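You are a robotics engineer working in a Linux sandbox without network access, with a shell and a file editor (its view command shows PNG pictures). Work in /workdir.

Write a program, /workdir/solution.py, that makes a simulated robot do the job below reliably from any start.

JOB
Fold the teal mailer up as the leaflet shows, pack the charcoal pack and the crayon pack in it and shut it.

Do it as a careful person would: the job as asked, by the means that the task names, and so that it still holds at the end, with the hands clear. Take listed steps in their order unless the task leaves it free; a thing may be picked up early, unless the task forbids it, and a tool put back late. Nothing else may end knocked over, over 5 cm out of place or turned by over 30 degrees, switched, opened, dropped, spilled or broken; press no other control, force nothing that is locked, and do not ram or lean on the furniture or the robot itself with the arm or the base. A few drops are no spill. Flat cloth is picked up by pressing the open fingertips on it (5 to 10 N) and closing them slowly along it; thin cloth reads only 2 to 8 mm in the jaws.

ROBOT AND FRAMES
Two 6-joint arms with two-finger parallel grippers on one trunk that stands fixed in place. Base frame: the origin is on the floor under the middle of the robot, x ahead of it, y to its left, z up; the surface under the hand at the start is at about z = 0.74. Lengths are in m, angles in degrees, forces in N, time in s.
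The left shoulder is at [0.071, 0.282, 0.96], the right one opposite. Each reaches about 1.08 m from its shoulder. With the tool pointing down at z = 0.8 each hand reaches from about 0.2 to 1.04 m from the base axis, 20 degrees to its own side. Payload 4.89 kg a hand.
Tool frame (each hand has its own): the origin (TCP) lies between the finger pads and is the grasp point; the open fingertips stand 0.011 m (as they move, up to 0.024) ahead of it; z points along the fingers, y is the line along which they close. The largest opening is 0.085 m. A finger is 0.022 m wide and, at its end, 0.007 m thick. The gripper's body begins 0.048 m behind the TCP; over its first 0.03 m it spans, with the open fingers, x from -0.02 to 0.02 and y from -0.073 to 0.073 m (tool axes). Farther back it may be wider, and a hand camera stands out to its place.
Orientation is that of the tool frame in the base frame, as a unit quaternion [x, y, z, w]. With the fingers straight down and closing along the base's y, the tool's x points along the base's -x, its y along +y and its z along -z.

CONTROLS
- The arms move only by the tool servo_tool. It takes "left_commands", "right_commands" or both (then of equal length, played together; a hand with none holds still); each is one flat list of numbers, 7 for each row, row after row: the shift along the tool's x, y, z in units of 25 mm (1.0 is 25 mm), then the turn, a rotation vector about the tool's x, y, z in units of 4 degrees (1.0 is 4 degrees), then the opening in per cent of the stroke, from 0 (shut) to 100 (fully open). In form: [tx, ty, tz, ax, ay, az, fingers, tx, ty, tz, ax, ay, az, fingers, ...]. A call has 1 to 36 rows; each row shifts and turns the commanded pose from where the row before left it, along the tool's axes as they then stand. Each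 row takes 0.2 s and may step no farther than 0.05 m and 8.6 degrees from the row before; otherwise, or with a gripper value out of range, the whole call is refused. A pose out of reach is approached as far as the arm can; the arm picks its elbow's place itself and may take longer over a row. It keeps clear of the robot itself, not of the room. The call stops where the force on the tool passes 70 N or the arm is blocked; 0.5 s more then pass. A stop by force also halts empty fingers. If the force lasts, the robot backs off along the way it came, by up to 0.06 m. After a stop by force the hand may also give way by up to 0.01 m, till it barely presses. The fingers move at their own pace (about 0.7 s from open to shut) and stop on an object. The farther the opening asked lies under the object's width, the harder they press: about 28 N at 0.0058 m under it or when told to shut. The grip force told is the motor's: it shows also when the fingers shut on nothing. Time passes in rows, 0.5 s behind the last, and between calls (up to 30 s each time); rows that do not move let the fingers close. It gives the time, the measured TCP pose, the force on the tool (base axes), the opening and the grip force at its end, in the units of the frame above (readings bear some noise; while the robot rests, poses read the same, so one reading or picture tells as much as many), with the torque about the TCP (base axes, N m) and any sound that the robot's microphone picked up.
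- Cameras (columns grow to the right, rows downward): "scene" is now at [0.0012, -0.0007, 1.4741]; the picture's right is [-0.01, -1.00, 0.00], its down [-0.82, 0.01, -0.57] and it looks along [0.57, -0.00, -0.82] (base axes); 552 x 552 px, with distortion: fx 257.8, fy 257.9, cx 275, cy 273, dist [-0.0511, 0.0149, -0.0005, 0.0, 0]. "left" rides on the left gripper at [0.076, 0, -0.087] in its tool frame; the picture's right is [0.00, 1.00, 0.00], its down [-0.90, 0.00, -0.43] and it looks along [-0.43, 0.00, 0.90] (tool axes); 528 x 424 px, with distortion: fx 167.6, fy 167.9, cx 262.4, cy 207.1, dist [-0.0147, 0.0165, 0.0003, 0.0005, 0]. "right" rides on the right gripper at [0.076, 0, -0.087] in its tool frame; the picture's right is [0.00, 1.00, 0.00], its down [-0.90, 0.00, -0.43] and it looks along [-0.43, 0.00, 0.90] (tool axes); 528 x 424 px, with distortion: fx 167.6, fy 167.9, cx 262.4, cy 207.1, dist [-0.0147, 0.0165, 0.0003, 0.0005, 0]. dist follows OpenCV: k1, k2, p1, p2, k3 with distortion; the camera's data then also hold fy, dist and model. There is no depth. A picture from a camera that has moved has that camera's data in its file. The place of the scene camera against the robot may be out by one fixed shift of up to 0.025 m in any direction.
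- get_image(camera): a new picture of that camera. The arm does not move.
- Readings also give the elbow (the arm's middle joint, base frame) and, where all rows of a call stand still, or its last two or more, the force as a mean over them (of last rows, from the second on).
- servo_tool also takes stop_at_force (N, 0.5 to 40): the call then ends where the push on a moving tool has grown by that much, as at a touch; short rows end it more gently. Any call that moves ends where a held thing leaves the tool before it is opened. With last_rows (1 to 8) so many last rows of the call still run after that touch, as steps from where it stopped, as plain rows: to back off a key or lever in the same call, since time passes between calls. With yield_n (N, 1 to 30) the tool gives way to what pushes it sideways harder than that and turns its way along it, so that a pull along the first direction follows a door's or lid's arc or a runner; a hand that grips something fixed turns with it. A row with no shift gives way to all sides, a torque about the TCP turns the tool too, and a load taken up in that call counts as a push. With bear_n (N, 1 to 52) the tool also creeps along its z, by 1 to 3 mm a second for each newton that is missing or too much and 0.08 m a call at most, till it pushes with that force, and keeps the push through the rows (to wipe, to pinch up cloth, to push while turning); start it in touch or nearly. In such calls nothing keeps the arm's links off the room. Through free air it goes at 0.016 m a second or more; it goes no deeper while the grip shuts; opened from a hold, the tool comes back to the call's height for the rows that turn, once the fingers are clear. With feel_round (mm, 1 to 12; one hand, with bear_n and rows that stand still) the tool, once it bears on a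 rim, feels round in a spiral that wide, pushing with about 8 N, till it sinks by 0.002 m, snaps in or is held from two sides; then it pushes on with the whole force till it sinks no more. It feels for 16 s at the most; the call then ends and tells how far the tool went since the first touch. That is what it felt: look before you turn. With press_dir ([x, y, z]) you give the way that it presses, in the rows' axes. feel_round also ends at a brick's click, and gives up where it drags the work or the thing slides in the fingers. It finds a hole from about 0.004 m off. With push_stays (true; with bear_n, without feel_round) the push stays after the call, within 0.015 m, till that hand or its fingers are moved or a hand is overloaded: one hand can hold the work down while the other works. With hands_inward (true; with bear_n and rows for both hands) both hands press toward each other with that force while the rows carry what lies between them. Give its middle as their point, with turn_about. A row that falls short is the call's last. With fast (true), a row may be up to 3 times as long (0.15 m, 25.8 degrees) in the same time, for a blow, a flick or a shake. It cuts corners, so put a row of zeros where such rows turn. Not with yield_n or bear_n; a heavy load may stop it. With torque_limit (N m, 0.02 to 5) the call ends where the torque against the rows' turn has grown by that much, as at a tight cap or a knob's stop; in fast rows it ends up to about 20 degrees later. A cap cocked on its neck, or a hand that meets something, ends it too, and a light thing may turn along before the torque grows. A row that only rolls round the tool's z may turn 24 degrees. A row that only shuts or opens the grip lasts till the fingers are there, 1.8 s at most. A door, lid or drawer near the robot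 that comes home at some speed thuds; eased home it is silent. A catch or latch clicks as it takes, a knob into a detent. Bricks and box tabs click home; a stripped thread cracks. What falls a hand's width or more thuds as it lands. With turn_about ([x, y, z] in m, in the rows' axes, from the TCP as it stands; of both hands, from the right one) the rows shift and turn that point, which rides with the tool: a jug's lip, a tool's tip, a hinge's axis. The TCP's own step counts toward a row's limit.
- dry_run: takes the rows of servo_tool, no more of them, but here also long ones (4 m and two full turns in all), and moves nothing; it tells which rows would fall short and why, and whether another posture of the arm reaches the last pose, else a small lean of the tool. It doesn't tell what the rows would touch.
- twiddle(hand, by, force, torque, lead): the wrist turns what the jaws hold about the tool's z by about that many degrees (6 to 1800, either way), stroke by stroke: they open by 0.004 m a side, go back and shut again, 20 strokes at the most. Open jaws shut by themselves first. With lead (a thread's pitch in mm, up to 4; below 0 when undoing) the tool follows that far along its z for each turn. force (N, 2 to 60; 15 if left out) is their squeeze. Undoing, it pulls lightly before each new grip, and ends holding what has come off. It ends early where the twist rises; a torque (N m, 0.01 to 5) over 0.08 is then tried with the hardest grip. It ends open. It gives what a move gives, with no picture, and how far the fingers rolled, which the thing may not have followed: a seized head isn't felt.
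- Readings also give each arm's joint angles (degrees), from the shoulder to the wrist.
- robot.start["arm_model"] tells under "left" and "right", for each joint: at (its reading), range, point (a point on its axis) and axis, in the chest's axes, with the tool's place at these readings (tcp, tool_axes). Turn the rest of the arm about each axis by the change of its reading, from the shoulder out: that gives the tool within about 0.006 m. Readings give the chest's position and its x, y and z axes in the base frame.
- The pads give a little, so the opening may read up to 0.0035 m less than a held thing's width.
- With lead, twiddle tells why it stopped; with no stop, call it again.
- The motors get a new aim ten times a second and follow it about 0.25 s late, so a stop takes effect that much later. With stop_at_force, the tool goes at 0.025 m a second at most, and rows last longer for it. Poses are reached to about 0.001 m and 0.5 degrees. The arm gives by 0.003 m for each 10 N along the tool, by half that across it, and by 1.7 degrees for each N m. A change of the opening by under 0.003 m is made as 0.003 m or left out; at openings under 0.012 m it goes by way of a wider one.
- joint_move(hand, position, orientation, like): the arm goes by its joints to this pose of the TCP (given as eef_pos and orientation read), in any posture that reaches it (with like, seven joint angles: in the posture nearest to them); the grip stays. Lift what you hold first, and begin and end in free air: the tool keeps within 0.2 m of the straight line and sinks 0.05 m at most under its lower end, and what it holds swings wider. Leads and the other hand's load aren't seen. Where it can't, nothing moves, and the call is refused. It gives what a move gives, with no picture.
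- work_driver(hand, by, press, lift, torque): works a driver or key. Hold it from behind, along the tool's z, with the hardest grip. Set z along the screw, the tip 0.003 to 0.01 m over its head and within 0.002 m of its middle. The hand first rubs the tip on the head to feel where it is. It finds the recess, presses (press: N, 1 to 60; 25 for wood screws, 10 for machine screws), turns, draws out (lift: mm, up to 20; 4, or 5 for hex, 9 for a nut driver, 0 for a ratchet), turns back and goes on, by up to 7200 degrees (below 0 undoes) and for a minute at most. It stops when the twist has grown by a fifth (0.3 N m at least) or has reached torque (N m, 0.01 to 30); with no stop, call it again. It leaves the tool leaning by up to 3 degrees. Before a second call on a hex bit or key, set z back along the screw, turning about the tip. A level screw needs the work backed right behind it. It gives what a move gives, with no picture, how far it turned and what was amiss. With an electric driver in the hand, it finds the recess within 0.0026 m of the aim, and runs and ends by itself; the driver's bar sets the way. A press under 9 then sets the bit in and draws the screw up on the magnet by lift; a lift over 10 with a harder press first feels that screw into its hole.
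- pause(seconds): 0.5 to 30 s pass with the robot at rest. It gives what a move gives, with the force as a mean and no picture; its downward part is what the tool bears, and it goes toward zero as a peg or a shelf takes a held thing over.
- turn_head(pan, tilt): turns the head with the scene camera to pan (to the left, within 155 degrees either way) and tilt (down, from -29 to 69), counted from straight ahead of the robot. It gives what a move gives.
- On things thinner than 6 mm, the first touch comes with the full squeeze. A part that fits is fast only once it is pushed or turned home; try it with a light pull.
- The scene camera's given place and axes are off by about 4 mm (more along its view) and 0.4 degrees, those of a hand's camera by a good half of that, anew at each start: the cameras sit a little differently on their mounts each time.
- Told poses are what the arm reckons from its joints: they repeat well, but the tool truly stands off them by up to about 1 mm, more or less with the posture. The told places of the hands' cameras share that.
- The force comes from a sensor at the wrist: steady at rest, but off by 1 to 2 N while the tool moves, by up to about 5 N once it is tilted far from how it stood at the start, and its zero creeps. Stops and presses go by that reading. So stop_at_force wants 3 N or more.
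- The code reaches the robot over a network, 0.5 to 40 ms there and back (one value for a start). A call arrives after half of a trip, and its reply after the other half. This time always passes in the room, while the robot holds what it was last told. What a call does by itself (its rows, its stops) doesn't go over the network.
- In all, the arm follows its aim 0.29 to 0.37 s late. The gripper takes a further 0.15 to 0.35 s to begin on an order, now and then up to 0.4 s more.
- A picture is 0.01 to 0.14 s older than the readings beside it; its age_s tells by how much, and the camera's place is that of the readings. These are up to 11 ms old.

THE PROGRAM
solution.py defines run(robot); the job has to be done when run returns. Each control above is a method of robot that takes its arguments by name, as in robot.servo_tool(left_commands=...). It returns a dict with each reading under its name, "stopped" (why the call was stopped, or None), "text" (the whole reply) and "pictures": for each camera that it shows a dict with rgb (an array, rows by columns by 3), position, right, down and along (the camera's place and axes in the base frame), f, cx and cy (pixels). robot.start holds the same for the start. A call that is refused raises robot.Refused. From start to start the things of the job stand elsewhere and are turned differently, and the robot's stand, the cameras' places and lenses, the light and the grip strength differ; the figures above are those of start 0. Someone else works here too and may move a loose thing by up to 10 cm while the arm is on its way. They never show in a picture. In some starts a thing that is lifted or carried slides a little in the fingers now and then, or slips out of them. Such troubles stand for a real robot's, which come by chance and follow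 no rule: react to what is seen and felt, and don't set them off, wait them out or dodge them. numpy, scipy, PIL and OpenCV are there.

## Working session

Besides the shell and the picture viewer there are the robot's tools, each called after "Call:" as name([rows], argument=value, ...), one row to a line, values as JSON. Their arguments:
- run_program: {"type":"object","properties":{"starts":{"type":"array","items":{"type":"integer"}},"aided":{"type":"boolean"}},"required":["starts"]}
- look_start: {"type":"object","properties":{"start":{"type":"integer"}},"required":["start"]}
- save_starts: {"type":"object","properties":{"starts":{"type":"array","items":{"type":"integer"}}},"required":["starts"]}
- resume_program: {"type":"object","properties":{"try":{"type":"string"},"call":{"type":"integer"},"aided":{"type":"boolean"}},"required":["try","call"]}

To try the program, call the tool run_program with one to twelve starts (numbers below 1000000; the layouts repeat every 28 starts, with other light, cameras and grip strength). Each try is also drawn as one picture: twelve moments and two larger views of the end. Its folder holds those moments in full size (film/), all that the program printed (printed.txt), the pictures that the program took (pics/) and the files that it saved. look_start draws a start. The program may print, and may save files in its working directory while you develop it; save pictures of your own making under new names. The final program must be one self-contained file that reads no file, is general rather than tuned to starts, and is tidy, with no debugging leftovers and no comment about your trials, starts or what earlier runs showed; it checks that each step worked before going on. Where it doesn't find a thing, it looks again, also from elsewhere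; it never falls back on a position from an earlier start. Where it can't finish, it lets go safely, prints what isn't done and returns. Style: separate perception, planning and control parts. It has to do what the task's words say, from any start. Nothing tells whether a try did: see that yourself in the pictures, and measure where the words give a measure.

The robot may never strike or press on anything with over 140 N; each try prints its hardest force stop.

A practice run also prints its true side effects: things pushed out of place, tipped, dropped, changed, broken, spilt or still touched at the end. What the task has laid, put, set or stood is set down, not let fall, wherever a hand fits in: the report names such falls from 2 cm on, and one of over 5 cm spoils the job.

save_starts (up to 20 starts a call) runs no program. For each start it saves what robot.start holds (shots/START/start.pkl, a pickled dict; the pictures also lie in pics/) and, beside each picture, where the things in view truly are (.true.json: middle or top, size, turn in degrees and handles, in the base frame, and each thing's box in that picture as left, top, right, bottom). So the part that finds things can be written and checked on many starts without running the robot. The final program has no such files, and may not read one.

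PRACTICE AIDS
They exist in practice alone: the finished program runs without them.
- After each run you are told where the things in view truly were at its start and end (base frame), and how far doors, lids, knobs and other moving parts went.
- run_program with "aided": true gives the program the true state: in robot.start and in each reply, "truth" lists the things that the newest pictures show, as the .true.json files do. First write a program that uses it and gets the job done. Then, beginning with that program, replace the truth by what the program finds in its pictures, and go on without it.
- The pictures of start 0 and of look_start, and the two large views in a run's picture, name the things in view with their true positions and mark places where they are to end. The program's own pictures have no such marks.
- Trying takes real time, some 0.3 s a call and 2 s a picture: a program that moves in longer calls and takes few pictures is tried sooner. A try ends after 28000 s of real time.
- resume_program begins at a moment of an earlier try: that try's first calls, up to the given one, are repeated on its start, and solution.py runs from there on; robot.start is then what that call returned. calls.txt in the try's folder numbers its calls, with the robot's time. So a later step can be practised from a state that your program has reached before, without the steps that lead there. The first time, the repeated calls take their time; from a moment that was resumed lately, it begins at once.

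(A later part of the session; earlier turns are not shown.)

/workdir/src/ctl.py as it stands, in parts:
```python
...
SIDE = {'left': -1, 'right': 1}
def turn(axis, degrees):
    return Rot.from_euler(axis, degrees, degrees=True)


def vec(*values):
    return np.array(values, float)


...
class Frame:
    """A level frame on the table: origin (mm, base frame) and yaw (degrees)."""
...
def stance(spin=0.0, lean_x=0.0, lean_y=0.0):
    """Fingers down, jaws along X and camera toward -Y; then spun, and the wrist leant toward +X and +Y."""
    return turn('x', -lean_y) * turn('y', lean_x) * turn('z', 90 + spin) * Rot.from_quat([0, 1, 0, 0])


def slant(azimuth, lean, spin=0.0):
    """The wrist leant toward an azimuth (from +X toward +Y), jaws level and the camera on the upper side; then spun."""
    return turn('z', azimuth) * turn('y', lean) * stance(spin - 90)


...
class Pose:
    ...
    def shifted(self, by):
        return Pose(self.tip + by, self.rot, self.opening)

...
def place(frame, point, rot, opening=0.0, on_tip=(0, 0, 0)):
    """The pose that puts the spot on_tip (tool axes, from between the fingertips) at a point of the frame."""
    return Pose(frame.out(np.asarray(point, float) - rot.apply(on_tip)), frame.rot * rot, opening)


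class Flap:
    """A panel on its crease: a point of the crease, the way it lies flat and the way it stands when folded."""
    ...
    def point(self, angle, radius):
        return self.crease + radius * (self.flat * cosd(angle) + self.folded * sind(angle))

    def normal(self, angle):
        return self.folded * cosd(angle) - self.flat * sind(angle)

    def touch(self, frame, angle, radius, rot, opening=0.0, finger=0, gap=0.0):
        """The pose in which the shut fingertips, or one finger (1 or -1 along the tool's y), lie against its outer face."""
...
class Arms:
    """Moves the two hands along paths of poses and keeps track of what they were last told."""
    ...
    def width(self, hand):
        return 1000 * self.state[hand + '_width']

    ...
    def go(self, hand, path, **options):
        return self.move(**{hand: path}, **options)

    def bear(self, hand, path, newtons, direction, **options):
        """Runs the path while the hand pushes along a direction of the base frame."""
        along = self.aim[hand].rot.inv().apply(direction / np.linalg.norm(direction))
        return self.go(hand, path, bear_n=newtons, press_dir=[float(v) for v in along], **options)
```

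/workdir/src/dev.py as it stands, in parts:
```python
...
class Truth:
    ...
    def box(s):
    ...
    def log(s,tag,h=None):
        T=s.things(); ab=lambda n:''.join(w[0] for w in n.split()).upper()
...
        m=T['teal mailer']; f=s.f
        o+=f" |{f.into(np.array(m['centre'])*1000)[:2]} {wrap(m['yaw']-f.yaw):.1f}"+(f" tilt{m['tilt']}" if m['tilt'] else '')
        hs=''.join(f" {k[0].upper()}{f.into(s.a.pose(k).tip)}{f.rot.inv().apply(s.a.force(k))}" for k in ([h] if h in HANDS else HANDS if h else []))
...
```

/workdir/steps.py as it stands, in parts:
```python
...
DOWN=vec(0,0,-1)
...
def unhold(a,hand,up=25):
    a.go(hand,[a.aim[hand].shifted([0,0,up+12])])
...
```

```bash
cd /workdir && ls && cat src/head.py src/ctl.py src/dev.py
```

```text
__pycache__
base0.py
base1.py
exp.py
lib0.py
mk.sh
montage.py
pics
runs
shots
solution.py
src
start0
steps.py
v
import re

import cv2
import numpy as np
from scipy.spatial.transform import Rotation as Rot

# ---------------------------------------------------------------- geometry

HANDS = ('left', 'right')
SIDE = {'left': -1, 'right': 1}


def turn(axis, degrees):
    return Rot.from_euler(axis, degrees, degrees=True)


def vec(*values):
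    return np.array(values, float)


def sind(degrees):
    return np.sin(np.radians(degrees))


def cosd(degrees):
    return np.cos(np.radians(degrees))


def wrap(degrees):
    return (degrees + 180) % 360 - 180


class Frame:
    """A level frame on the table: origin (mm, base frame) and yaw (degrees)."""

    def __init__(self, origin, yaw):
        self.origin, self.yaw = np.array(origin, float), float(yaw)
        self.rot = turn('z', self.yaw)

    def out(self, points):
        return self.rot.apply(points) + self.origin

    def into(self, points):
        return self.rot.inv().apply(np.asarray(points, float) - self.origin)


def stance(spin=0.0, lean_x=0.0, lean_y=0.0):
    """Fingers down, jaws along X and camera toward -Y; then spun, and the wrist leant toward +X and +Y."""
    return turn('x', -lean_y) * turn('y', lean_x) * turn('z', 90 + spin) * Rot.from_quat([0, 1, 0, 0])


def slant(azimuth, lean, spin=0.0):
    """The wrist leant toward an azimuth (from +X toward +Y), jaws level and the camera on the upper side; then spun."""
    return turn('z', azimuth) * turn('y', lean) * stance(spin - 90)


def tip_reach(opening):
    """How far the fingertips stand ahead of the TCP at this opening (mm)."""
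    return np.sqrt(57.5 ** 2 - (opening / 2 - 5.7) ** 2) - 33.1


class Pose:
    """A hand's pose in the base frame: the point midway between the fingertips, the rotation, the opening."""

    def __init__(self, tip, rot, opening):
        self.tip, self.rot, self.opening = np.array(tip, float), rot, float(opening)

    @property
    def tcp(self):
        return self.tip - self.rot.apply([0, 0, tip_reach(self.opening)])

    def shifted(self, by):
        return Pose(self.tip + by, self.rot, self.opening)

    def toward(self, other, part):
        swing = Rot.from_rotvec((self.rot.inv() * other.rot).as_rotvec() * part)
        return Pose(self.tip + (other.tip - self.tip) * part, self.rot * swing,
                    self.opening + (other.opening - self.opening) * part)


def place(frame, point, rot, opening=0.0, on_tip=(0, 0, 0)):
    """The pose that puts the spot on_tip (tool axes, from between the fingertips) at a point of the frame."""
    return Pose(frame.out(np.asarray(point, float) - rot.apply(on_tip)), frame.rot * rot, opening)


class Flap:
    """A panel on its crease: a point of the crease, the way it lies flat and the way it stands when folded."""

    def __init__(self, crease, flat, folded):
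        self.crease, self.flat, self.folded = (np.array(v, float) for v in (crease, flat, folded))

    def point(self, angle, radius):
        return self.crease + radius * (self.flat * cosd(angle) + self.folded * sind(angle))

    def normal(self, angle):
        return self.folded * cosd(angle) - self.flat * sind(angle)

    def touch(self, frame, angle, radius, rot, opening=0.0, finger=0, gap=0.0):
        """The pose in which the shut fingertips, or one finger (1 or -1 along the tool's y), lie against its outer face."""
        normal = self.normal(angle)
        across = np.abs(rot.inv().apply(normal))
        half = 11 * across[0] + (3.5 if finger else 7) * across[1]
        return place(frame, self.point(angle, radius) - normal * (1.5 + half + gap), rot, opening,
                     (0, finger * (opening / 2 + 3.5), 0))


# ----------------------------------------------------------------- control

class Unfinished(Exception):
    """A step of the job could not be done."""


class Arms:
    """Moves the two hands along paths of poses and keeps track of what they were last told."""

    def __init__(self, robot):
        self.robot = robot
        self.state = robot.start
        self.opening = {h: min(85.0, 1000 * robot.start[h + '_width']) for h in HANDS}
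        self.aim = {h: self.pose(h) for h in HANDS}
        self.pressed = set()
        self.heard = ''

    def pose(self, hand):
        rot = Rot.from_quat(self.state[hand + '_orientation'])
        reach = rot.apply([0, 0, tip_reach(self.opening[hand])])
        return Pose(1000 * np.array(self.state[hand + '_eef_pos']) + reach, rot, self.opening[hand])

    def force(self, hand):
        return np.array(self.state[hand + '_contact_force'])

    def width(self, hand):
        return 1000 * self.state[hand + '_width']

    def _steps(self, paths, speed, spin):
        """Cuts the hands' paths into equally many steps, one for each row."""
        steps = {h: [self.aim[h]] for h in paths}
        for i in range(max(len(path) for path in paths.values())):
            legs = {h: (steps[h][-1], path[min(i, len(path) - 1)]) for h, path in paths.items()}
            count = 1
            for a, b in legs.values():
                angle = np.degrees((a.rot.inv() * b.rot).magnitude())
                length = max(np.linalg.norm(b.tip - a.tip), np.linalg.norm(b.tcp - a.tcp))
                count = max(count, int(np.ceil(max(length / speed, angle / spin) - 1e-6)))
            for h, (a, b) in legs.items():
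                steps[h] += [a.toward(b, (k + 1) / count) for k in range(count)]
        return steps

    @staticmethod
    def _rows(steps):
        rows = []
        for a, b in zip(steps, steps[1:]):
            rows += list(a.rot.inv().apply(b.tcp - a.tcp) / 25)
            rows += list((a.rot.inv() * b.rot).as_rotvec(degrees=True) / 4)
            rows.append(np.clip(b.opening / 0.85, 0, 100))
        return [float(value) for value in rows]

    def move(self, left=None, right=None, speed=40.0, spin=8.0, **options):
        """Runs one or both hands through their poses at up to speed mm and spin degrees a row.

        Returns why the robot stopped short, or None."""
        paths = {h: p if isinstance(p, list) else [p] for h, p in zip(HANDS, (left, right)) if p is not None}
        steps = self._steps(paths, speed, spin)
        count = len(next(iter(steps.values()))) - 1
        done, stopped = 0, None
        while done < count and not stopped:
            chunk = {h: [self.aim[h]] + steps[h][done + 1:done + 37] for h in paths}
            self.state = self.robot.servo_tool(**{h + '_commands': self._rows(chunk[h]) for h in paths}, **options)
            self.heard += ' '.join(line for line in self.state['text'].split('\n') if not re.match('clock|left_|right_|chest|head|stop|.*joints allow', line))
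            stopped = self.state['stopped']
            ran = len(next(iter(chunk.values()))) - 1
            if stopped:
                row = re.search(r'row (\d+)', stopped)
                ran = min(ran, int(row.group(1))) if row else ran
            for h in paths:
                self.opening[h] = chunk[h][ran].opening
            for h in HANDS:
                self.aim[h] = self.pose(h)
            for h in paths:
                if 'bear_n' in options:
                    self.pressed.add(h)
                elif h in self.pressed:
                    self.pressed.remove(h)
                elif not stopped:
                    lag = np.linalg.norm(self.aim[h].tip - chunk[h][-1].tip)
                    if lag < 2 + 0.4 * np.linalg.norm(self.force(h)):
                        self.aim[h] = chunk[h][-1]
                    else:
                        self.heard += f' SHORT {h} {lag:.0f}'
            done += ran
            if stopped and 'left the tool' in stopped and 'stop_at_force' not in options:
                stopped = None
                done -= 1
        return stopped

    def go(self, hand, path, **options):
        return self.move(**{hand: path}, **options)

    def bear(self, hand, path, newtons, direction, **options):
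        """Runs the path while the hand pushes along a direction of the base frame."""
        along = self.aim[hand].rot.inv().apply(direction / np.linalg.norm(direction))
        return self.go(hand, path, bear_n=newtons, press_dir=[float(v) for v in along], **options)
import time, pickle
np.set_printoptions(precision=1,suppress=True,linewidth=200)
class Truth:
    def __init__(s,arms): s.a=arms; s.f=None; s.last={}
    def things(s): return {t['name'].replace('teal mailer ',''):t for t in s.a.state.get('truth',[])}
    def box(s):
        T=s.things(); m=T['teal mailer']; c=np.array(m['centre'])*1000; yaw=m['yaw']
        # the parts' pivots give a finer yaw
        P=[];Q=[]
        for n,q in (('left outer wall',(-103.3,0)),('right outer wall',(103.3,0)),('front wall',(0,-54)),('back wall',(0,54))):
            if n in T: P.append(np.array(T[n]['pivot'][:2])*1000); Q.append(q)
        P.append(c[:2]);Q.append((0,0)); P=np.array(P);Q=np.array(Q,float)
        if len(P)>=4:
            p=(P-P.mean(0))@[1,1j]; q=(Q-Q.mean(0))@[1,1j]; y=np.degrees(np.angle((p*q.conj()).sum())); yaw=float(np.clip(yaw+wrap(y-yaw),yaw-.5,yaw+.5))
        o=P.mean(0)-turn('z',yaw).apply([*Q.mean(0),0])[:2]
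        s.f=Frame([o[0],o[1],740],yaw); return s.f
    def log(s,tag,h=None):
        T=s.things(); ab=lambda n:''.join(w[0] for w in n.split()).upper()
        o=' '.join(f"{ab(n)}={t['now']:.0f}" for n,t in sorted(T.items()) if 'now' in t and abs(t['now']-s.last.get(n,0))>1.5 and not s.last.update({n:t['now']}))
        m=T['teal mailer']; f=s.f
        o+=f" |{f.into(np.array(m['centre'])*1000)[:2]} {wrap(m['yaw']-f.yaw):.1f}"+(f" tilt{m['tilt']}" if m['tilt'] else '')
        hs=''.join(f" {k[0].upper()}{f.into(s.a.pose(k).tip)}{f.rot.inv().apply(s.a.force(k))}" for k in ([h] if h in HANDS else HANDS if h else []))
        print(f"{s.a.state['clock']:.0f}s {tag}{hs} {o} {(s.a.state['stopped'] or '')[:70]} {s.a.heard[:200]}"); s.a.heard=''
    def missing(s):
        print('listed:',sorted(''.join(w[0] for w in n.split()).upper() for n,t in s.things().items() if 'now' in t))
```

```bash
cd /workdir && cat steps.py exp.py mk.sh; ls runs; head -80 runs/029_start0/printed.txt
```

```text
EDGE=391
DOWN=vec(0,0,-1)
def hold(a,hand,f,point,rot,n=40,T=None):
    p=place(f,point,rot)
    a.go(hand,[p.shifted([0,0,25]),p.shifted([0,0,1.5])],speed=30)
    a.bear(hand,[a.aim[hand]]*3,n,DOWN,push_stays=True)
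    F=a.force(hand)*[1,1,0]
    if np.linalg.norm(F)>4:
        a.bear(hand,[a.aim[hand].shifted(F/3.3)]*2,n,DOWN,push_stays=True)
    if T: T.log('hold',hand)
def unhold(a,hand,up=25):
    a.go(hand,[a.aim[hand].shifted([0,0,up+12])])
def position(a,T,behind,X=100,Y=20,up=25):
    goal=Frame([EDGE+behind,0,740],-90)
    for k in range(2):
        f=T.box()
        if np.linalg.norm(goal.origin-f.origin)<3 and abs(goal.yaw-f.yaw)<1: break
        def at(fr,z): return {h:place(fr,(SIDE[h]*X,Y,z),stance()) for h in HANDS}
        a.move(**{h:[at(f,up)[h],at(f,3.5)[h]] for h in HANDS})
        n=int(np.linalg.norm(goal.origin-f.origin)/8)+2
        fr=[Frame(f.origin+(goal.origin-f.origin)*i/n,f.yaw+(goal.yaw-f.yaw)*i/n) for i in range(n+1)]
        fr=[fr[0]]*4+fr+[fr[-1]]
        a.move(**{h:[at(x,3.5)[h] for x in fr] for h in HANDS},bear_n=12)
        a.move(**at(goal,up)); print(goal.into(T.box().origin),T.f.yaw,a.heard)
def crease(a,T,hand,n=28,rows=30):
    a.bear(hand,[a.aim[hand]]*(rows//2),n,DOWN,push_stays=True); T.log('press',hand)
    a.bear(hand,[a.aim[hand]]*(rows//2),n,DOWN); T.log('press',hand)
    a.go(hand,a.aim[hand].shifted([0,0,18]),speed=10); T.log('ease',hand)
def back(a,T):
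    f=T.box(); R=slant(25,60); A=stance(0,-15)
    ax=f.rot.apply(turn('z',25).apply([1,0,0]))
    under=place(f,(62,243,13),R)
    a.move(left=[place(f,(-45,-104,30),A)]*2+[place(f,(-45,-104,7),A)],right=[place(f,(130,200,80),stance(-30,20)),under.shifted(ax*60+[0,0,40]),under.shifted(ax*60)])
    a.go('left',place(f,(-45,-104,-5),A),speed=4); T.log('seesaw','left')
    a.go('right',under,speed=15)
    a.go('left',[place(f,(-45,-104,z),A) for z in (-2,1,5,40)])
    hold(a,'left',f,(-30,15,5.5),stance(0,-15,-15))
    lid=Flap((62,54,1.5),(0,1,0),(0,0,1))
    a.go('right',[lid.touch(f,d,189,R) for d in [*range(10,101,10),90,75,60,45]],speed=25); T.log('45','both')
    unhold(a,'left')
    hold(a,'left',f,(-157,0,7),stance(0,-35,0),T=T)
    V=slant(25,5)
    a.go('right',[lid.touch(f,d,189,R) for d in range(50,131,10)]+[lid.touch(f,132,150,R),lid.touch(f,132,100,slant(25,35)),lid.touch(f,132,56,V),lid.touch(f,136,54,V)],speed=25); T.log('136','both')
    crease(a,T,'right')
    a.go('right',[lid.touch(f,128,56,V),lid.touch(f,128,100,slant(25,35)),lid.touch(f,125,189,R)]+[lid.touch(f,d,189,R) for d in (110,95,80,72)]+[lid.touch(f,72,189,R).shifted(f.rot.apply([130,0,30]))],speed=30); T.log('rel','both')
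    unhold(a,'left',60)
def front(a,T):
    f=T.box(); X=70
    R=stance(0,0,-24); e=lambda y,z:place(f,(X,y,z),R,0,(-11,0,0))
    A=stance(0,-20,-8)
    a.move(left=[place(f,(-150,-10,90),A),place(f,(-40,20,60),A)],right=[place(f,(230,0,150),stance(-30,20)),place(f,(120,-110,60),stance()),e(-128,10)])
    hold(a,'left',f,(-40,21,6.5),A,T=T)
    wall=Flap((X,-54,1.5),(0,-1,0),(0,0,1))
    w=lambda d:wall.touch(f,d,np.interp(d,[100,135],[48,53]),stance(0,0,np.interp(d,[80,130],[-24,0])))
    def ramp(d,back): return e(-54-63*cosd(d)+back*sind(24),63*sind(d)-back*cosd(24))
    a.go('right',[e(-124,0),e(-113,-27)],speed=25); T.log('under','right')
    a.go('right',[ramp(0,30),ramp(15,25),ramp(30,20),ramp(45,15)]+[w(d) for d in (62,75,90,105,120,136)],speed=9); T.log('136','right')
    crease(a,T,'right')
    a.go('right',[w(d) for d in (120,100,80,70)]+[w(70).shifted([0,0,60])],speed=20); T.log('rel','right')
def ears(a,T,hand,walls=(88,88)):
    f=T.f; s=SIDE[hand]
    for e,th in zip((1,-1),walls):
        wall=Flap((s*100,e*54,1.5),(0,e,0),(0,0,1))
        ear=Flap(wall.point(th,20),(s,0,0),wall.normal(th))
        az=lambda d:np.interp(d,[-30,30,125],[10,0,-20] if e>0 else [-10,0,0])
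        t=lambda d,**k:ear.touch(f,d,32,slant(90-90*s+s*az(d),50),**k)
        p=t(-30,gap=8); out=f.rot.apply([s,0,0])
        a.go(hand,[p.shifted(out*50+[0,0,60]),p.shifted(out*40+[0,0,5]),p]); T.log('at',hand)
        a.go(hand,[t(d) for d in (-20,0,15,30,45)],speed=9); T.log('45',hand)
        a.go(hand,[t(d) for d in (60,75,90)],speed=9); T.log('90',hand)
        a.go(hand,[t(d) for d in (105,118,128)+(128,)*8],speed=9); T.log('128',hand)
        a.go(hand,[t(d) for d in (110,85,60)]+[t(60).shifted(out*45)],speed=20); T.log('rel',hand)
def side_under(a,T,hand,goal):
    f=T.box(); s=SIDE[hand]; other=HANDS[s<0]
    G=stance(-s*90,-s*5); g=lambda fr,z=30,y=-54,op=0:place(fr,(-s*25,y,z),G,op)
    a.move(**{other:[place(f,(-s*150,-30,120),stance(-s*45),40),g(f,95,-66,44),g(f,30,-64,44)],hand:[place(f,(s*200,0,110),stance(0,s*20))]}); T.log('astride',other)
    a.go(other,[g(f,30,-60,20),g(f,30,-56,8),g(f),g(f),g(f)]); T.log('pinch',other); print(a.width(other),a.state[other+'_gripper_force'])
    p=place(goal,(s*218,-20,4),stance(0,s*45)); out=goal.rot.apply([s,0,0])
    a.move(**{other:[g(f,40),g(goal,40),g(goal,62)],hand:[p.shifted(out*45+[0,0,70]),p.shifted(out*45+[0,0,30]),p.shifted(out*45+[0,0,10])]},speed=20); T.f=goal; T.log('lifted','both')
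    for n in ('left inner wall','right inner wall'): print(n,T.things().get(n,{}).get('handles'))
    a.go(hand,p.shifted([0,0,8]),speed=15); T.log('under',hand)
    a.go(other,[g(goal,35),g(goal,30),g(goal,30)],speed=10); T.log('down','both')
def side_roll(a,T,hand):
    f=T.f; s=SIDE[hand]
    chain=Flap((s*103.3,-10,1.5),(s,0,0),(0,0,1))
    c=lambda d,r=118,**k:chain.touch(f,d,r,stance(0,s*np.interp(d,[30,100],[45,15])),**k)
    a.go(hand,[c(d) for d in (15,30,45)],speed=15); T.log('45',hand)
    a.go(hand,[c(d) for d in (60,75)],speed=15); T.log('75',hand)
    a.go(hand,[c(d) for d in (90,90)],speed=15); T.log('90',hand)
    inner=Flap((s*96,0,67),(s,0,0),(0,0,1))
    for d,r,lean,op in ((100,52,15,0),(115,52,12,0),(130,50,10,20),(150,48,5,45),(170,46,0,65),(190,44,0,70)):
        a.go(hand,[inner.touch(f,d,r,stance(0,s*lean),op,s)]*2,speed=8); T.log(d,hand)
def roll_pose(f,s,d,r,xo):
    inner=Flap((s*96.6,0,66),(s,0,0),(0,0,1)); R=stance()
    pad=s*f.into(inner.touch(f,d,r,R,0,s).tip)[0]
    return inner.touch(f,d,r,R,xo-pad,s)
def run(robot):
    a=Arms(robot); T=Truth(a); f=T.box()
    position(a,T,58)
    back(a,T)
    front(a,T)
    ears(a,T,'right')
    unhold(a,'left',90)
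    f=T.box()
    a.move(left=place(f,(-190,0,110),slant(180,30,45)),right=[place(f,(170,-20,120),stance(0,20)),place(f,(40,0,90),stance(0,20))])
    hold(a,'right',f,(40,0,5.5),stance(0,20),T=T)
    ears(a,T,'left')
    unhold(a,'right',90)
cd /workdir; cat src/head.py src/ctl.py src/dev.py steps.py exp.py > solution.py; python3 -m py_compile solution.py
003_start1
004_start0
005_start0
006_start0
007_start0
008_start0
009_start0
010_start0
011_start0
012_start0
013_start0
014_start0
015_start0
016_start0
017_start0
018_start0
019_start0
020_start0
021_start0
022_start0
023_start0
024_start0
025_start0
026_start0
027_start0
028_start0
029_start0
[ 1. 10.  0.] -90.0 
[0. 1. 0.] -90.0 
19s seesaw L[ -44.6 -103.    -5.3][-0.7 -0.1  2.9] FW=-3 |[-0. -1.] 0.0 tilt10  
32s 45 L[-30.4  15.5   5.2][-1.4 -2.1 39.1] R[ 62.  197.2 125.6][-2.9 -0.8  2.7] BW=45 FW=-2 L=2 TF=2 |[-1. -2.] 0.0  
38s hold L[-157.7    0.1    3.9][ 0.4 -1.7 38. ]  |[-1. -3.] 0.0  
44s 136 L[-157.7    0.2    3.9][ 1.3 -1.8 40.7] R[60.8 21.5 46.4][-0.2  0.9  3.1] BW=131 |[-1. -3.] 0.0  
48s press R[59.8 24.4 23.3][ 0.2  3.4 25.2] BW=146 LBE=-20 RBE=-20 |[-1. -3.] 0.0  
51s press R[59.9 24.  19.2][ 0.   1.2 26.3] BW=152 LBE=-38 RBE=-38 |[-1. -3.] 0.0  
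52s ease R[60.8 22.3 27.4][-0.1  3.   1.2] BW=145 LBE=-27 RBE=-27 |[-1. -3.] 0.0  
58s rel L[-157.8    0.2    3.9][ 0.7 -2.  41.2] R[190.9 126.1 204.6][-3.1 -1.2  3. ] BW=87 LBE=-16 RBE=-16 |[-1. -4.] 0.0  
67s hold L[-39.3  21.3   3.9][-0.9 -1.3 38.6] BW=85 |[-0.1  0. ] 0.0  
68s under R[  70.  -122.9  -31. ][ 0.5 -0.8  1.6]  |[-0.1  0. ] 0.0  
74s 136 R[ 69.3 -23.   45.6][ 0.4 -3.   0.9] FW=134 |[-0.1  0. ] 0.0  
78s press R[ 69.  -19.8  19.4][-0.7  0.2 13. ] FW=159 LFE=-70 RFE=-70 |[-0.1  0. ] 0.0  
81s press R[ 68.9 -19.   16.5][ 1.7 -0.1 30.3] FW=162 LFE=-79 RFE=-79 |[-0.1  0. ] 0.0  
82s ease R[ 69.3 -22.2  23.7][-2.  -2.   2.5] FW=153 LFE=-58 RFE=-58 |[-0.1  0. ] 0.0  
85s rel R[ 70.  -82.2 100.7][ 0.6 -0.6  1.3] FW=93 LFE=-42 RFE=-42 |[-0.1  0. ] 0.0  
89s at R[119.5  86.6  19.5][-2.7 -1.1  3.4] BW=82 |[-0.1  0. ] 0.0  
92s 45 R[131.5  41.6  21.4][-1.7  0.1  3.9] BW=86 RBE=42 |[-0.1  0. ] 0.0  
94s 90 R[110.3  23.   21.9][-0.6 -0.6  4.4] RBE=88 |[-0.1  0. ] 0.0  
97s 128 R[88.7 23.8 21.8][-0.9 -1.6  4.1] BW=84 RBE=122 |[-0.1  0. ] 0.0  
98s rel R[170.9  33.8  21.3][-2.6 -1.3  3.6] RBE=65 |[-0.1  0. ] 0.0  
100s at R[168.6 -79.1  76.3][-2.  -1.1  3.8]  |[-0.1  0. ] 0.0  right hand out of reach, approached as far as the arm can: row 4 (row 4: the arm would meet the robot's body; short by 0.007 m and 0.0 degrees) SHORT right 75
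103s 45 R[130.8 -41.   22.4][-2.3 -1.3  3.6] FW=87 |[-0.1  0. ] 0.0  
105s 90 R[108.2 -23.4  22.5][-2.3 -1.4  3.5]  |[-0.1  0. ] 0.0  
108s 128 R[ 89.2 -23.5  22.8][-2.3 -1.1  3.4]  |[-0.1  0. ] 0.0  
110s rel R[170.9 -33.6  22.7][-2.3 -1.4  3.6]  |[-0.1  0. ] 0.0  
121s hold R[40.2 -1.1  2.4][-1.2 -0.8 38.8]  |[ 0.1 -0.1] -0.3  
124s at L[-118.4   85.9   20.6][-2.  -0.1  0.9]  |[ 0.1 -0.1] -0.3  
126s 45 L[-130.6   40.8   22.4][-2.3  1.2  0.6] BW=90 LBE=41 |[ 0.1 -0.1] -0.3  
129s 90 L[-109.4   23.1   22.7][-2.5 -0.9  0.8] LBE=89 |[ 0.1 -0.1] -0.3  
132s 128 L[-87.4  23.3  22.7][-2.4 -0.6  0.6] BW=86 LBE=126 |[ 0.1 -0.1] -0.3  
134s rel L[-169.9   33.1   21.4][-1.5 -0.1  0.5] BW=83 LBE=68 |[ 0.1 -0.1] -0.3  
136s at L[-168.8  -77.8   76.4][-1.9 -0.1  0.2]  |[ 0.1 -0.1] -0.3  left hand out of reach, approached as far as the arm can: row 4 (row 4: the arm would meet the robot's body; short by 0.008 m and 0.0 degrees) SHORT left 76
139s 45 L[-130.3  -40.5   21.8][-1.7 -0.5  0.5]  |[ 0.1 -0.1] -0.3  
141s 90 L[-107.7  -22.7   22.6][-2.3 -0.3  0.3]  |[ 0.1 -0.1] -0.3  
144s 128 L[-88.7 -23.1  22.6][-2.7 -0.1  0.7]  |[ 0.1 -0.1] -0.3  
146s rel L[-170.1  -33.    21.6][-1.2  0.4  0.8]  |[ 0.1 -0.1] -0.3  
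```

```bash
cd /workdir && ls runs/029_start0 runs/029_start0/film runs/026_start0 v; cat runs/029_start0/calls.txt | cut -c1-100 | tail -50; cat lib0.py
```

```text
runs/026_start0:
calls.txt
film
film.png
printed.txt
solution.py

runs/029_start0:
calls.txt
film
film.png
pics
printed.txt
solution.py

runs/029_start0/film:
00_0s.png
01_14s.png
02_26s.png
03_38s.png
04_51s.png
05_64s.png
06_74s.png
07_89s.png
08_103s.png
09_117s.png
10_132s.png
11_147s.png

v:
a.png
b.png
r10.png
r11.png
r13.png
r9.png
11 23.4 s servo_tool
12 24.7 s servo_tool
13 25.8 s servo_tool
14 32.5 s servo_tool
15 33.4 s servo_tool
16 35.3 s servo_tool
17 36.6 s servo_tool
18 37.7 s servo_tool
19 44.0 s servo_tool
20 47.7 s servo_tool
21 51.4 s servo_tool
22 52.5 s servo_tool
23 58.3 s servo_tool
24 59.4 s servo_tool
25 63.5 s servo_tool
26 64.6 s servo_tool
27 65.9 s servo_tool
28 67.0 s servo_tool
29 68.3 s servo_tool
30 73.8 s servo_tool
31 77.5 s servo_tool
32 81.2 s servo_tool
33 82.3 s servo_tool
34 85.0 s servo_tool
35 89.3 s servo_tool
36 91.5 s servo_tool
37 93.5 s servo_tool
38 96.6 s servo_tool
39 98.5 s servo_tool
40 100.0 s servo_tool
41 103.2 s servo_tool
42 105.1 s servo_tool
43 108.0 s servo_tool
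44 109.9 s servo_tool
45 111.2 s servo_tool
46 117.2 s servo_tool
47 118.5 s servo_tool
48 119.8 s servo_tool
49 120.9 s servo_tool
50 124.0 s servo_tool
51 126.3 s servo_tool
52 129.1 s servo_tool
53 132.2 s servo_tool
54 134.1 s servo_tool
55 135.6 s servo_tool
56 138.9 s servo_tool
57 140.8 s servo_tool
58 143.7 s servo_tool
59 145.6 s servo_tool
60 146.9 s servo_tool
import numpy as np, cv2, pickle
from scipy.spatial.transform import Rotation as Rot
def proj(cam,P):
    P=np.atleast_2d(P)-cam['position']
    x=P@cam['right']/(P@cam['along']); y=P@cam['down']/(P@cam['along'])
    k1,k2,p1,p2,k3=cam['dist']; r=x*x+y*y; d=1+k1*r+k2*r*r+k3*r**3
    xd=x*d+2*p1*x*y+p2*(r+2*x*x); yd=y*d+p1*(r+2*y*y)+2*p2*x*y
    return np.c_[cam['f']*xd+cam['cx'],cam['fy']*yd+cam['cy']]
def ray(cam,uv):
    K=np.array([[cam['f'],0,cam['cx']],[0,cam['fy'],cam['cy']],[0,0,1.]])
    n=cv2.undistortPoints(np.array(uv,float).reshape(-1,1,2),K,np.array(cam['dist'],float)).reshape(-1,2)
    return n[:,:1]*cam['right']+n[:,1:]*cam['down']+cam['along']
def onz(cam,uv,z):
    d=ray(cam,uv); return cam['position']+d*((z-cam['position'][2])/d[:,2:])
```

View /workdir/start0/pics/000_scene.png

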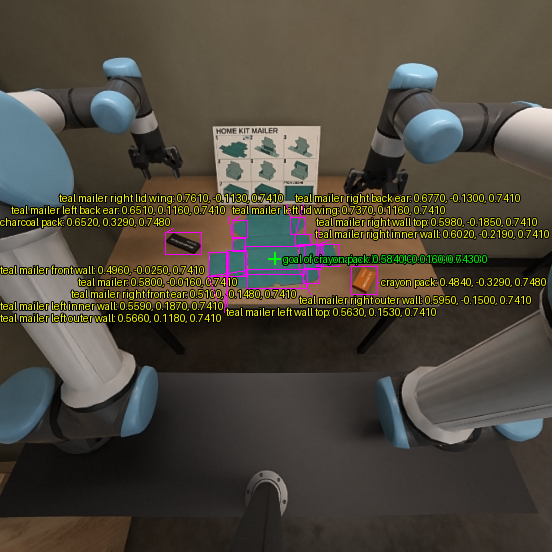

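View /workdir/runs/029_start0/film.png

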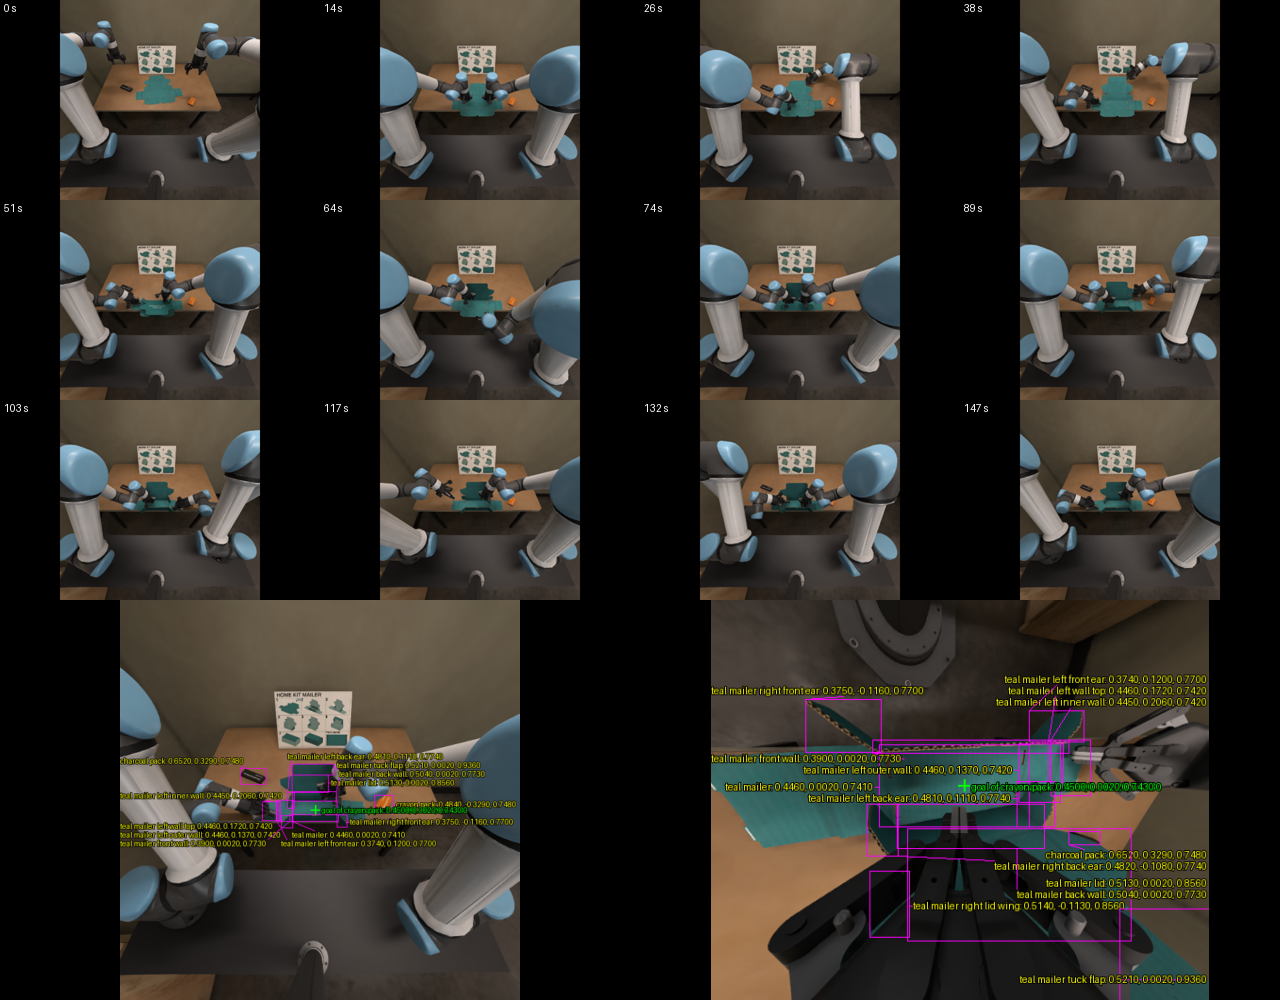

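```bash
cd /workdir && cat >> steps.py <<'E'
def dwell(a,hand,seconds):
    a.go(hand,[a.aim[hand]]*int(seconds*5))
def grip_pose(fr,hand,z=30,y=-54,op=0,x=25,roll=0):
    s=SIDE[hand]
    p=vec(s*x,y,z); R=stance(s*90,s*5)
    if roll:
        Q=turn('y',s*roll); c=vec(s*235,0,0); p=c+Q.apply(p-c); R=Q*R
    return place(fr,p,R,op)
def pinch(a,T,hand,f,lean=8):
    s=SIDE[hand]; g=lambda *k:grip_pose(f,hand,*k)
    a.go(hand,[place(f,(s*60,-30,125),stance(s*45),30),g(100,-54-lean,44),g(30,-54-lean,44)])
    a.go(hand,[g(30,-54-lean*.6,20),g(30,-54-lean*.2,8),g(),g(),g(),g()]); T.log('pinch',hand); print(a.width(hand),a.state[hand+'_gripper_force'])
def unpinch(a,hand,f):
    s=SIDE[hand]; g=lambda *k:grip_pose(f,hand,*k)
    a.go(hand,[g(30,-58,36)]*5+[g(105,-60,36)])
def back_ear(a,T,hand,f,th=86,top=152):
    s=SIDE[hand]
    wall=Flap((s*100,54,1.5),(0,1,0),(0,0,1))
    ear=Flap(wall.point(th,15),(s,0,0),wall.normal(th))
    t=lambda d,**k:ear.touch(f,d,35,slant(90-90*s+s*np.interp(d,[-30,30,125,155],[10,0,-20,-35]),np.interp(d,[110,155],[50,42])),**k)
    p=t(-30,gap=8); out=f.rot.apply([s,0,0])
    a.go(hand,[p.shifted(out*50+[0,0,60]),p.shifted(out*40+[0,0,5]),p]); T.log('at',hand)
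    a.go(hand,[t(d) for d in (-20,0,15,30,45)],speed=9); T.log('45',hand)
    a.go(hand,[t(d) for d in (60,75,90,105,120)],speed=9); T.log('120',hand)
    a.go(hand,[t(d) for d in (135,top)+(top,)*18],speed=9); T.log(top,hand)
    a.go(hand,[t(d) for d in (135,110,85,70)]+[t(70).shifted(out*45+[0,0,20])],speed=20); T.log('rel',hand)
def front_ear(a,T,hand,f,top=152):
    s=SIDE[hand]
    ear=Flap((s*100,-54,25),(s,0,0),(0,1,0))
    t=lambda d,**k:ear.touch(f,d,np.interp(d,[60,120],[28,34]),stance(0,s*25),**k)
    p=t(-15,gap=8); out=f.rot.apply([s,0,0])
    a.go(hand,[place(f,(s*185,-20,60),stance(0,s*30)),p.shifted(out*50+[0,0,20]),p]); T.log('at',hand)
    a.go(hand,[t(d) for d in (0,15,30,45)],speed=9); T.log('45',hand)
    a.go(hand,[t(d) for d in (60,75,90,105,120)],speed=9); T.log('120',hand)
    a.go(hand,[t(d) for d in (135,top)+(top,)*18],speed=9); T.log(top,hand)
    a.go(hand,[t(d) for d in (135,110,85,70)]+[t(70).shifted(out*45+[0,0,60])],speed=20); T.log('rel',hand)
E
cat > exp.py <<'E'
def run(robot):
    a=Arms(robot); T=Truth(a); f=T.box(); X=70
    wall=Flap((X,-54,1.5),(0,-1,0),(0,0,1))
    w=lambda d:wall.touch(f,d,np.interp(d,[100,135],[48,53]),stance(0,0,np.interp(d,[80,130],[-24,0])))
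    a.go('right',[w(139)]*18); T.log('dwell','right')
    a.go('right',[w(d) for d in (120,100,80,70)]+[w(70).shifted([0,0,60]),place(f,(200,-20,120),stance(0,15))],speed=25); T.log('rel','right')
    unhold(a,'left',90)
    f=T.box(); pinch(a,T,'left',f)
    g=Frame([540,0,740],-90)
    a.go('left',[grip_pose(f,'left',34),grip_pose(g,'left',34),grip_pose(g,'left',29)],speed=20); T.f=g; T.log('carried','left')
    a.bear('left',[a.aim['left']]*4,12,DOWN,push_stays=True); T.log('bear','left')
    a.go('right',place(g,(200,40,120),slant(0,30,45)))
    back_ear(a,T,'right',g)
    front_ear(a,T,'right',g)
E
sh mk.sh
```

```text
(no output)
```

Call:
resume_program(try="029_start0", call=30, aided=true)

```text
start 0: the program ran to its end; ended at 126 s after 18 calls; force stops 0; side effects: home box front is still touched; picture: runs/030_start0/film.png
truly, at the start (base frame, m): teal mailer middle [0.58, -0.016, 0.741], turned -84.0 degrees; charcoal pack middle [0.652, 0.329, 0.748], turned 64.0 degrees; teal mailer inside top [0.584, -0.016, 0.743], turned -84.0 degrees; crayon pack middle [0.484, -0.329, 0.748], turned 147.0 degrees; teal mailer right inner wall middle [0.602, -0.219, 0.741], turned to 0.0 degrees (shut 90.0, open 0.0); teal mailer right wall top middle [0.598, -0.185, 0.741], turned to 0.0 degrees (shut 90.0, open 0.0); teal mailer right front ear middle [0.51, -0.148, 0.741], turned to -0.0 degrees (shut 90.0, open 0.0); teal mailer right outer wall middle [0.595, -0.15, 0.741], turned to -0.0 degrees (shut 90.0, open 0.0); teal mailer left inner wall middle [0.559, 0.187, 0.741], turned to 0.0 degrees (shut 90.0, open 0.0); teal mailer left lid wing middle [0.737, 0.116, 0.741], turned to 0.0 degrees (shut 90.0, open 0.0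); teal mailer left back ear middle [0.651, 0.116, 0.741], turned to 0.0 degrees (shut 90.0, open 0.0); teal mailer left wall top middle [0.563, 0.153, 0.741], turned to 0.0 degrees (shut 90.0, open 0.0); teal mailer right back ear middle [0.677, -0.13, 0.741], turned to 0.0 degrees (shut 90.0, open 0.0); teal mailer left outer wall middle [0.566, 0.118, 0.741], turned to -0.0 degrees (shut 90.0, open 0.0); teal mailer front wall middle [0.496, -0.025, 0.741], turned to 0.0 degrees (shut 90.0, open 0.0); teal mailer right lid wing middle [0.761, -0.113, 0.741], turned to 0.0 degrees (shut 90.0, open 0.0)
truly, at the end (base frame, m): teal mailer middle [0.542, 0.001, 0.741], turned -89.0 degrees; charcoal pack middle [0.652, 0.329, 0.748], turned 64.0 degrees; teal mailer inside top [0.546, 0.001, 0.743], turned -89.0 degrees; crayon pack middle [0.484, -0.329, 0.748], turned 147.0 degrees; teal mailer front wall middle [0.488, 0.0, 0.773], turned to 89.6 degrees (shut 90.0, open 0.0); teal mailer left front ear middle [0.486, 0.124, 0.772], turned to -0.8 degrees (shut 90.0, open 0.0); teal mailer right front ear middle [0.513, -0.1, 0.772], turned to 87.0 degrees (shut 90.0, open 0.0); teal mailer right wall top middle [0.545, -0.169, 0.742], turned to 0.0 degrees (shut 90.0, open 0.0); teal mailer right inner wall middle [0.545, -0.203, 0.742], turned to -0.0 degrees (shut 90.0, open 0.0); teal mailer back wall middle [0.602, 0.002, 0.773], turned to 79.3 degrees (shut 90.0, open 0.0); teal mailer right outer wall middle [0.544, -0.134, 0.742], turned to 0.0 degrees (shut 90.0, open 0.0); teal mailer right back ear middle [0.58, -0.102, 0.775], turned to 80.7 degrees (shut 90.0, open 0.0); teal mailer right lid wing middle [0.619, -0.113, 0.855], turned to 0.0 degrees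 (shut 90.0, open 0.0); teal mailer left outer wall middle [0.541, 0.136, 0.742], turned to 0.0 degrees (shut 90.0, open 0.0); teal mailer lid middle [0.617, 0.002, 0.855], turned to 0.8 degrees (shut 90.0, open 0.0); teal mailer left back ear middle [0.607, 0.125, 0.77], turned to -15.6 degrees (shut 90.0, open 0.0)
truly, parts that move: teal mailer right inner wall turns from 90 (shut) to 0 (open) degrees: 0 at the start, 0 to 0 on the way, -0 at the end; teal mailer right wall top turns from 90 (shut) to 0 (open) degrees: 0 at the start, 0 to 0 on the way, 0 at the end; teal mailer right front ear turns from 90 (shut) to 0 (open) degrees: -0 at the start, -5.9 to 152.3 on the way, 87 at the end; teal mailer right outer wall turns from 90 (shut) to 0 (open) degrees: -0 at the start, -0 to 0.1 on the way, 0 at the end; teal mailer left inner wall turns from 90 (shut) to 0 (open) degrees: 0 at the start, 0 to 0 on the way, 0 at the end; teal mailer left lid wing turns from 90 (shut) to 0 (open) degrees: 0 at the start, 0 to 0.1 on the way, 0.1 at the end; teal mailer left back ear turns from 90 (shut) to 0 (open) degrees: 0 at the start, -38.3 to 0 on the way, -15.6 at the end; teal mailer left wall top turns from 90 (shut) to 0 (open) degrees: 0 at the start, 0 to 1 on the way, 0.7 at the end
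78s dwell R[ 69.9 -19.6  43.3][-0.4 -4.4  2.9] BW=85 FW=138 LBE=-16 LFE=-6 RBE=-16 RFE=-6 |[-0.  -0.2] -0.2  
82s rel R[200.5 -19.2 119.5][-1.5 -0.5  1.3] FW=78 LFE=-1 RFE=-1 |[-0.  -0.2] -0.2  
89s pinch L[-24.4 -52.8  30.3][-0.9 -0.1  0.7] BW=82 FW=90 |[-0.6  0.9] -0.2   SHORT left 17
2.9 22.9
91s carried L[-24.7 -53.   30.4][ 0.6 -0.6  2.9]  |[-1.  1.] 0.0  
92s bear L[-24.6 -52.8  30.4][-1.8 -3.  13.7]  |[-1.  1.] 0.0  
98s at R[121.8  88.2  15.2][-2.7 -0.7  3.2]  |[-1.  1.] 0.0  
100s 45 R[133.6  39.3  18.7][-1.8  0.1  3.3] BW=87 RBE=42 |[-1.  1.] 0.0  
103s 120 R[91.8 20.  20.2][-0.3 -1.3  3.6] RBE=114 |[-1.  1.] 0.0  
108s 152 R[75.3 28.9 19.1][-0.1 -1.6  3.5] BW=80 RBE=142 |[-1.  1.] 0.0  
111s rel R[167.8  26.   40.1][-2.2 -1.1  3.8] RBE=81 |[-1.  1.] 0.0  
115s at R[122.  -82.   25.9][-1.  -0.5  2.1]  |[-1.  1.] 0.0  
117s 45 R[130.6 -43.9  25.5][-1.2 -2.3  1.7] RFE=34 |[-1.  2.] 1.0  
119s 120 R[ 94.8 -17.5  25.9][ 0.3 -0.6  2.1] RFE=116 |[-1.  2.] 1.0  
124s 152 R[ 78.1 -24.6  26.2][-0.8  0.3  2.4] RFE=152 |[-1.  2.] 1.0  
126s rel R[166.3 -30.3  85.4][-1.3 -0.4  1.7] RFE=87 |[-1.  2.] 1.0
```

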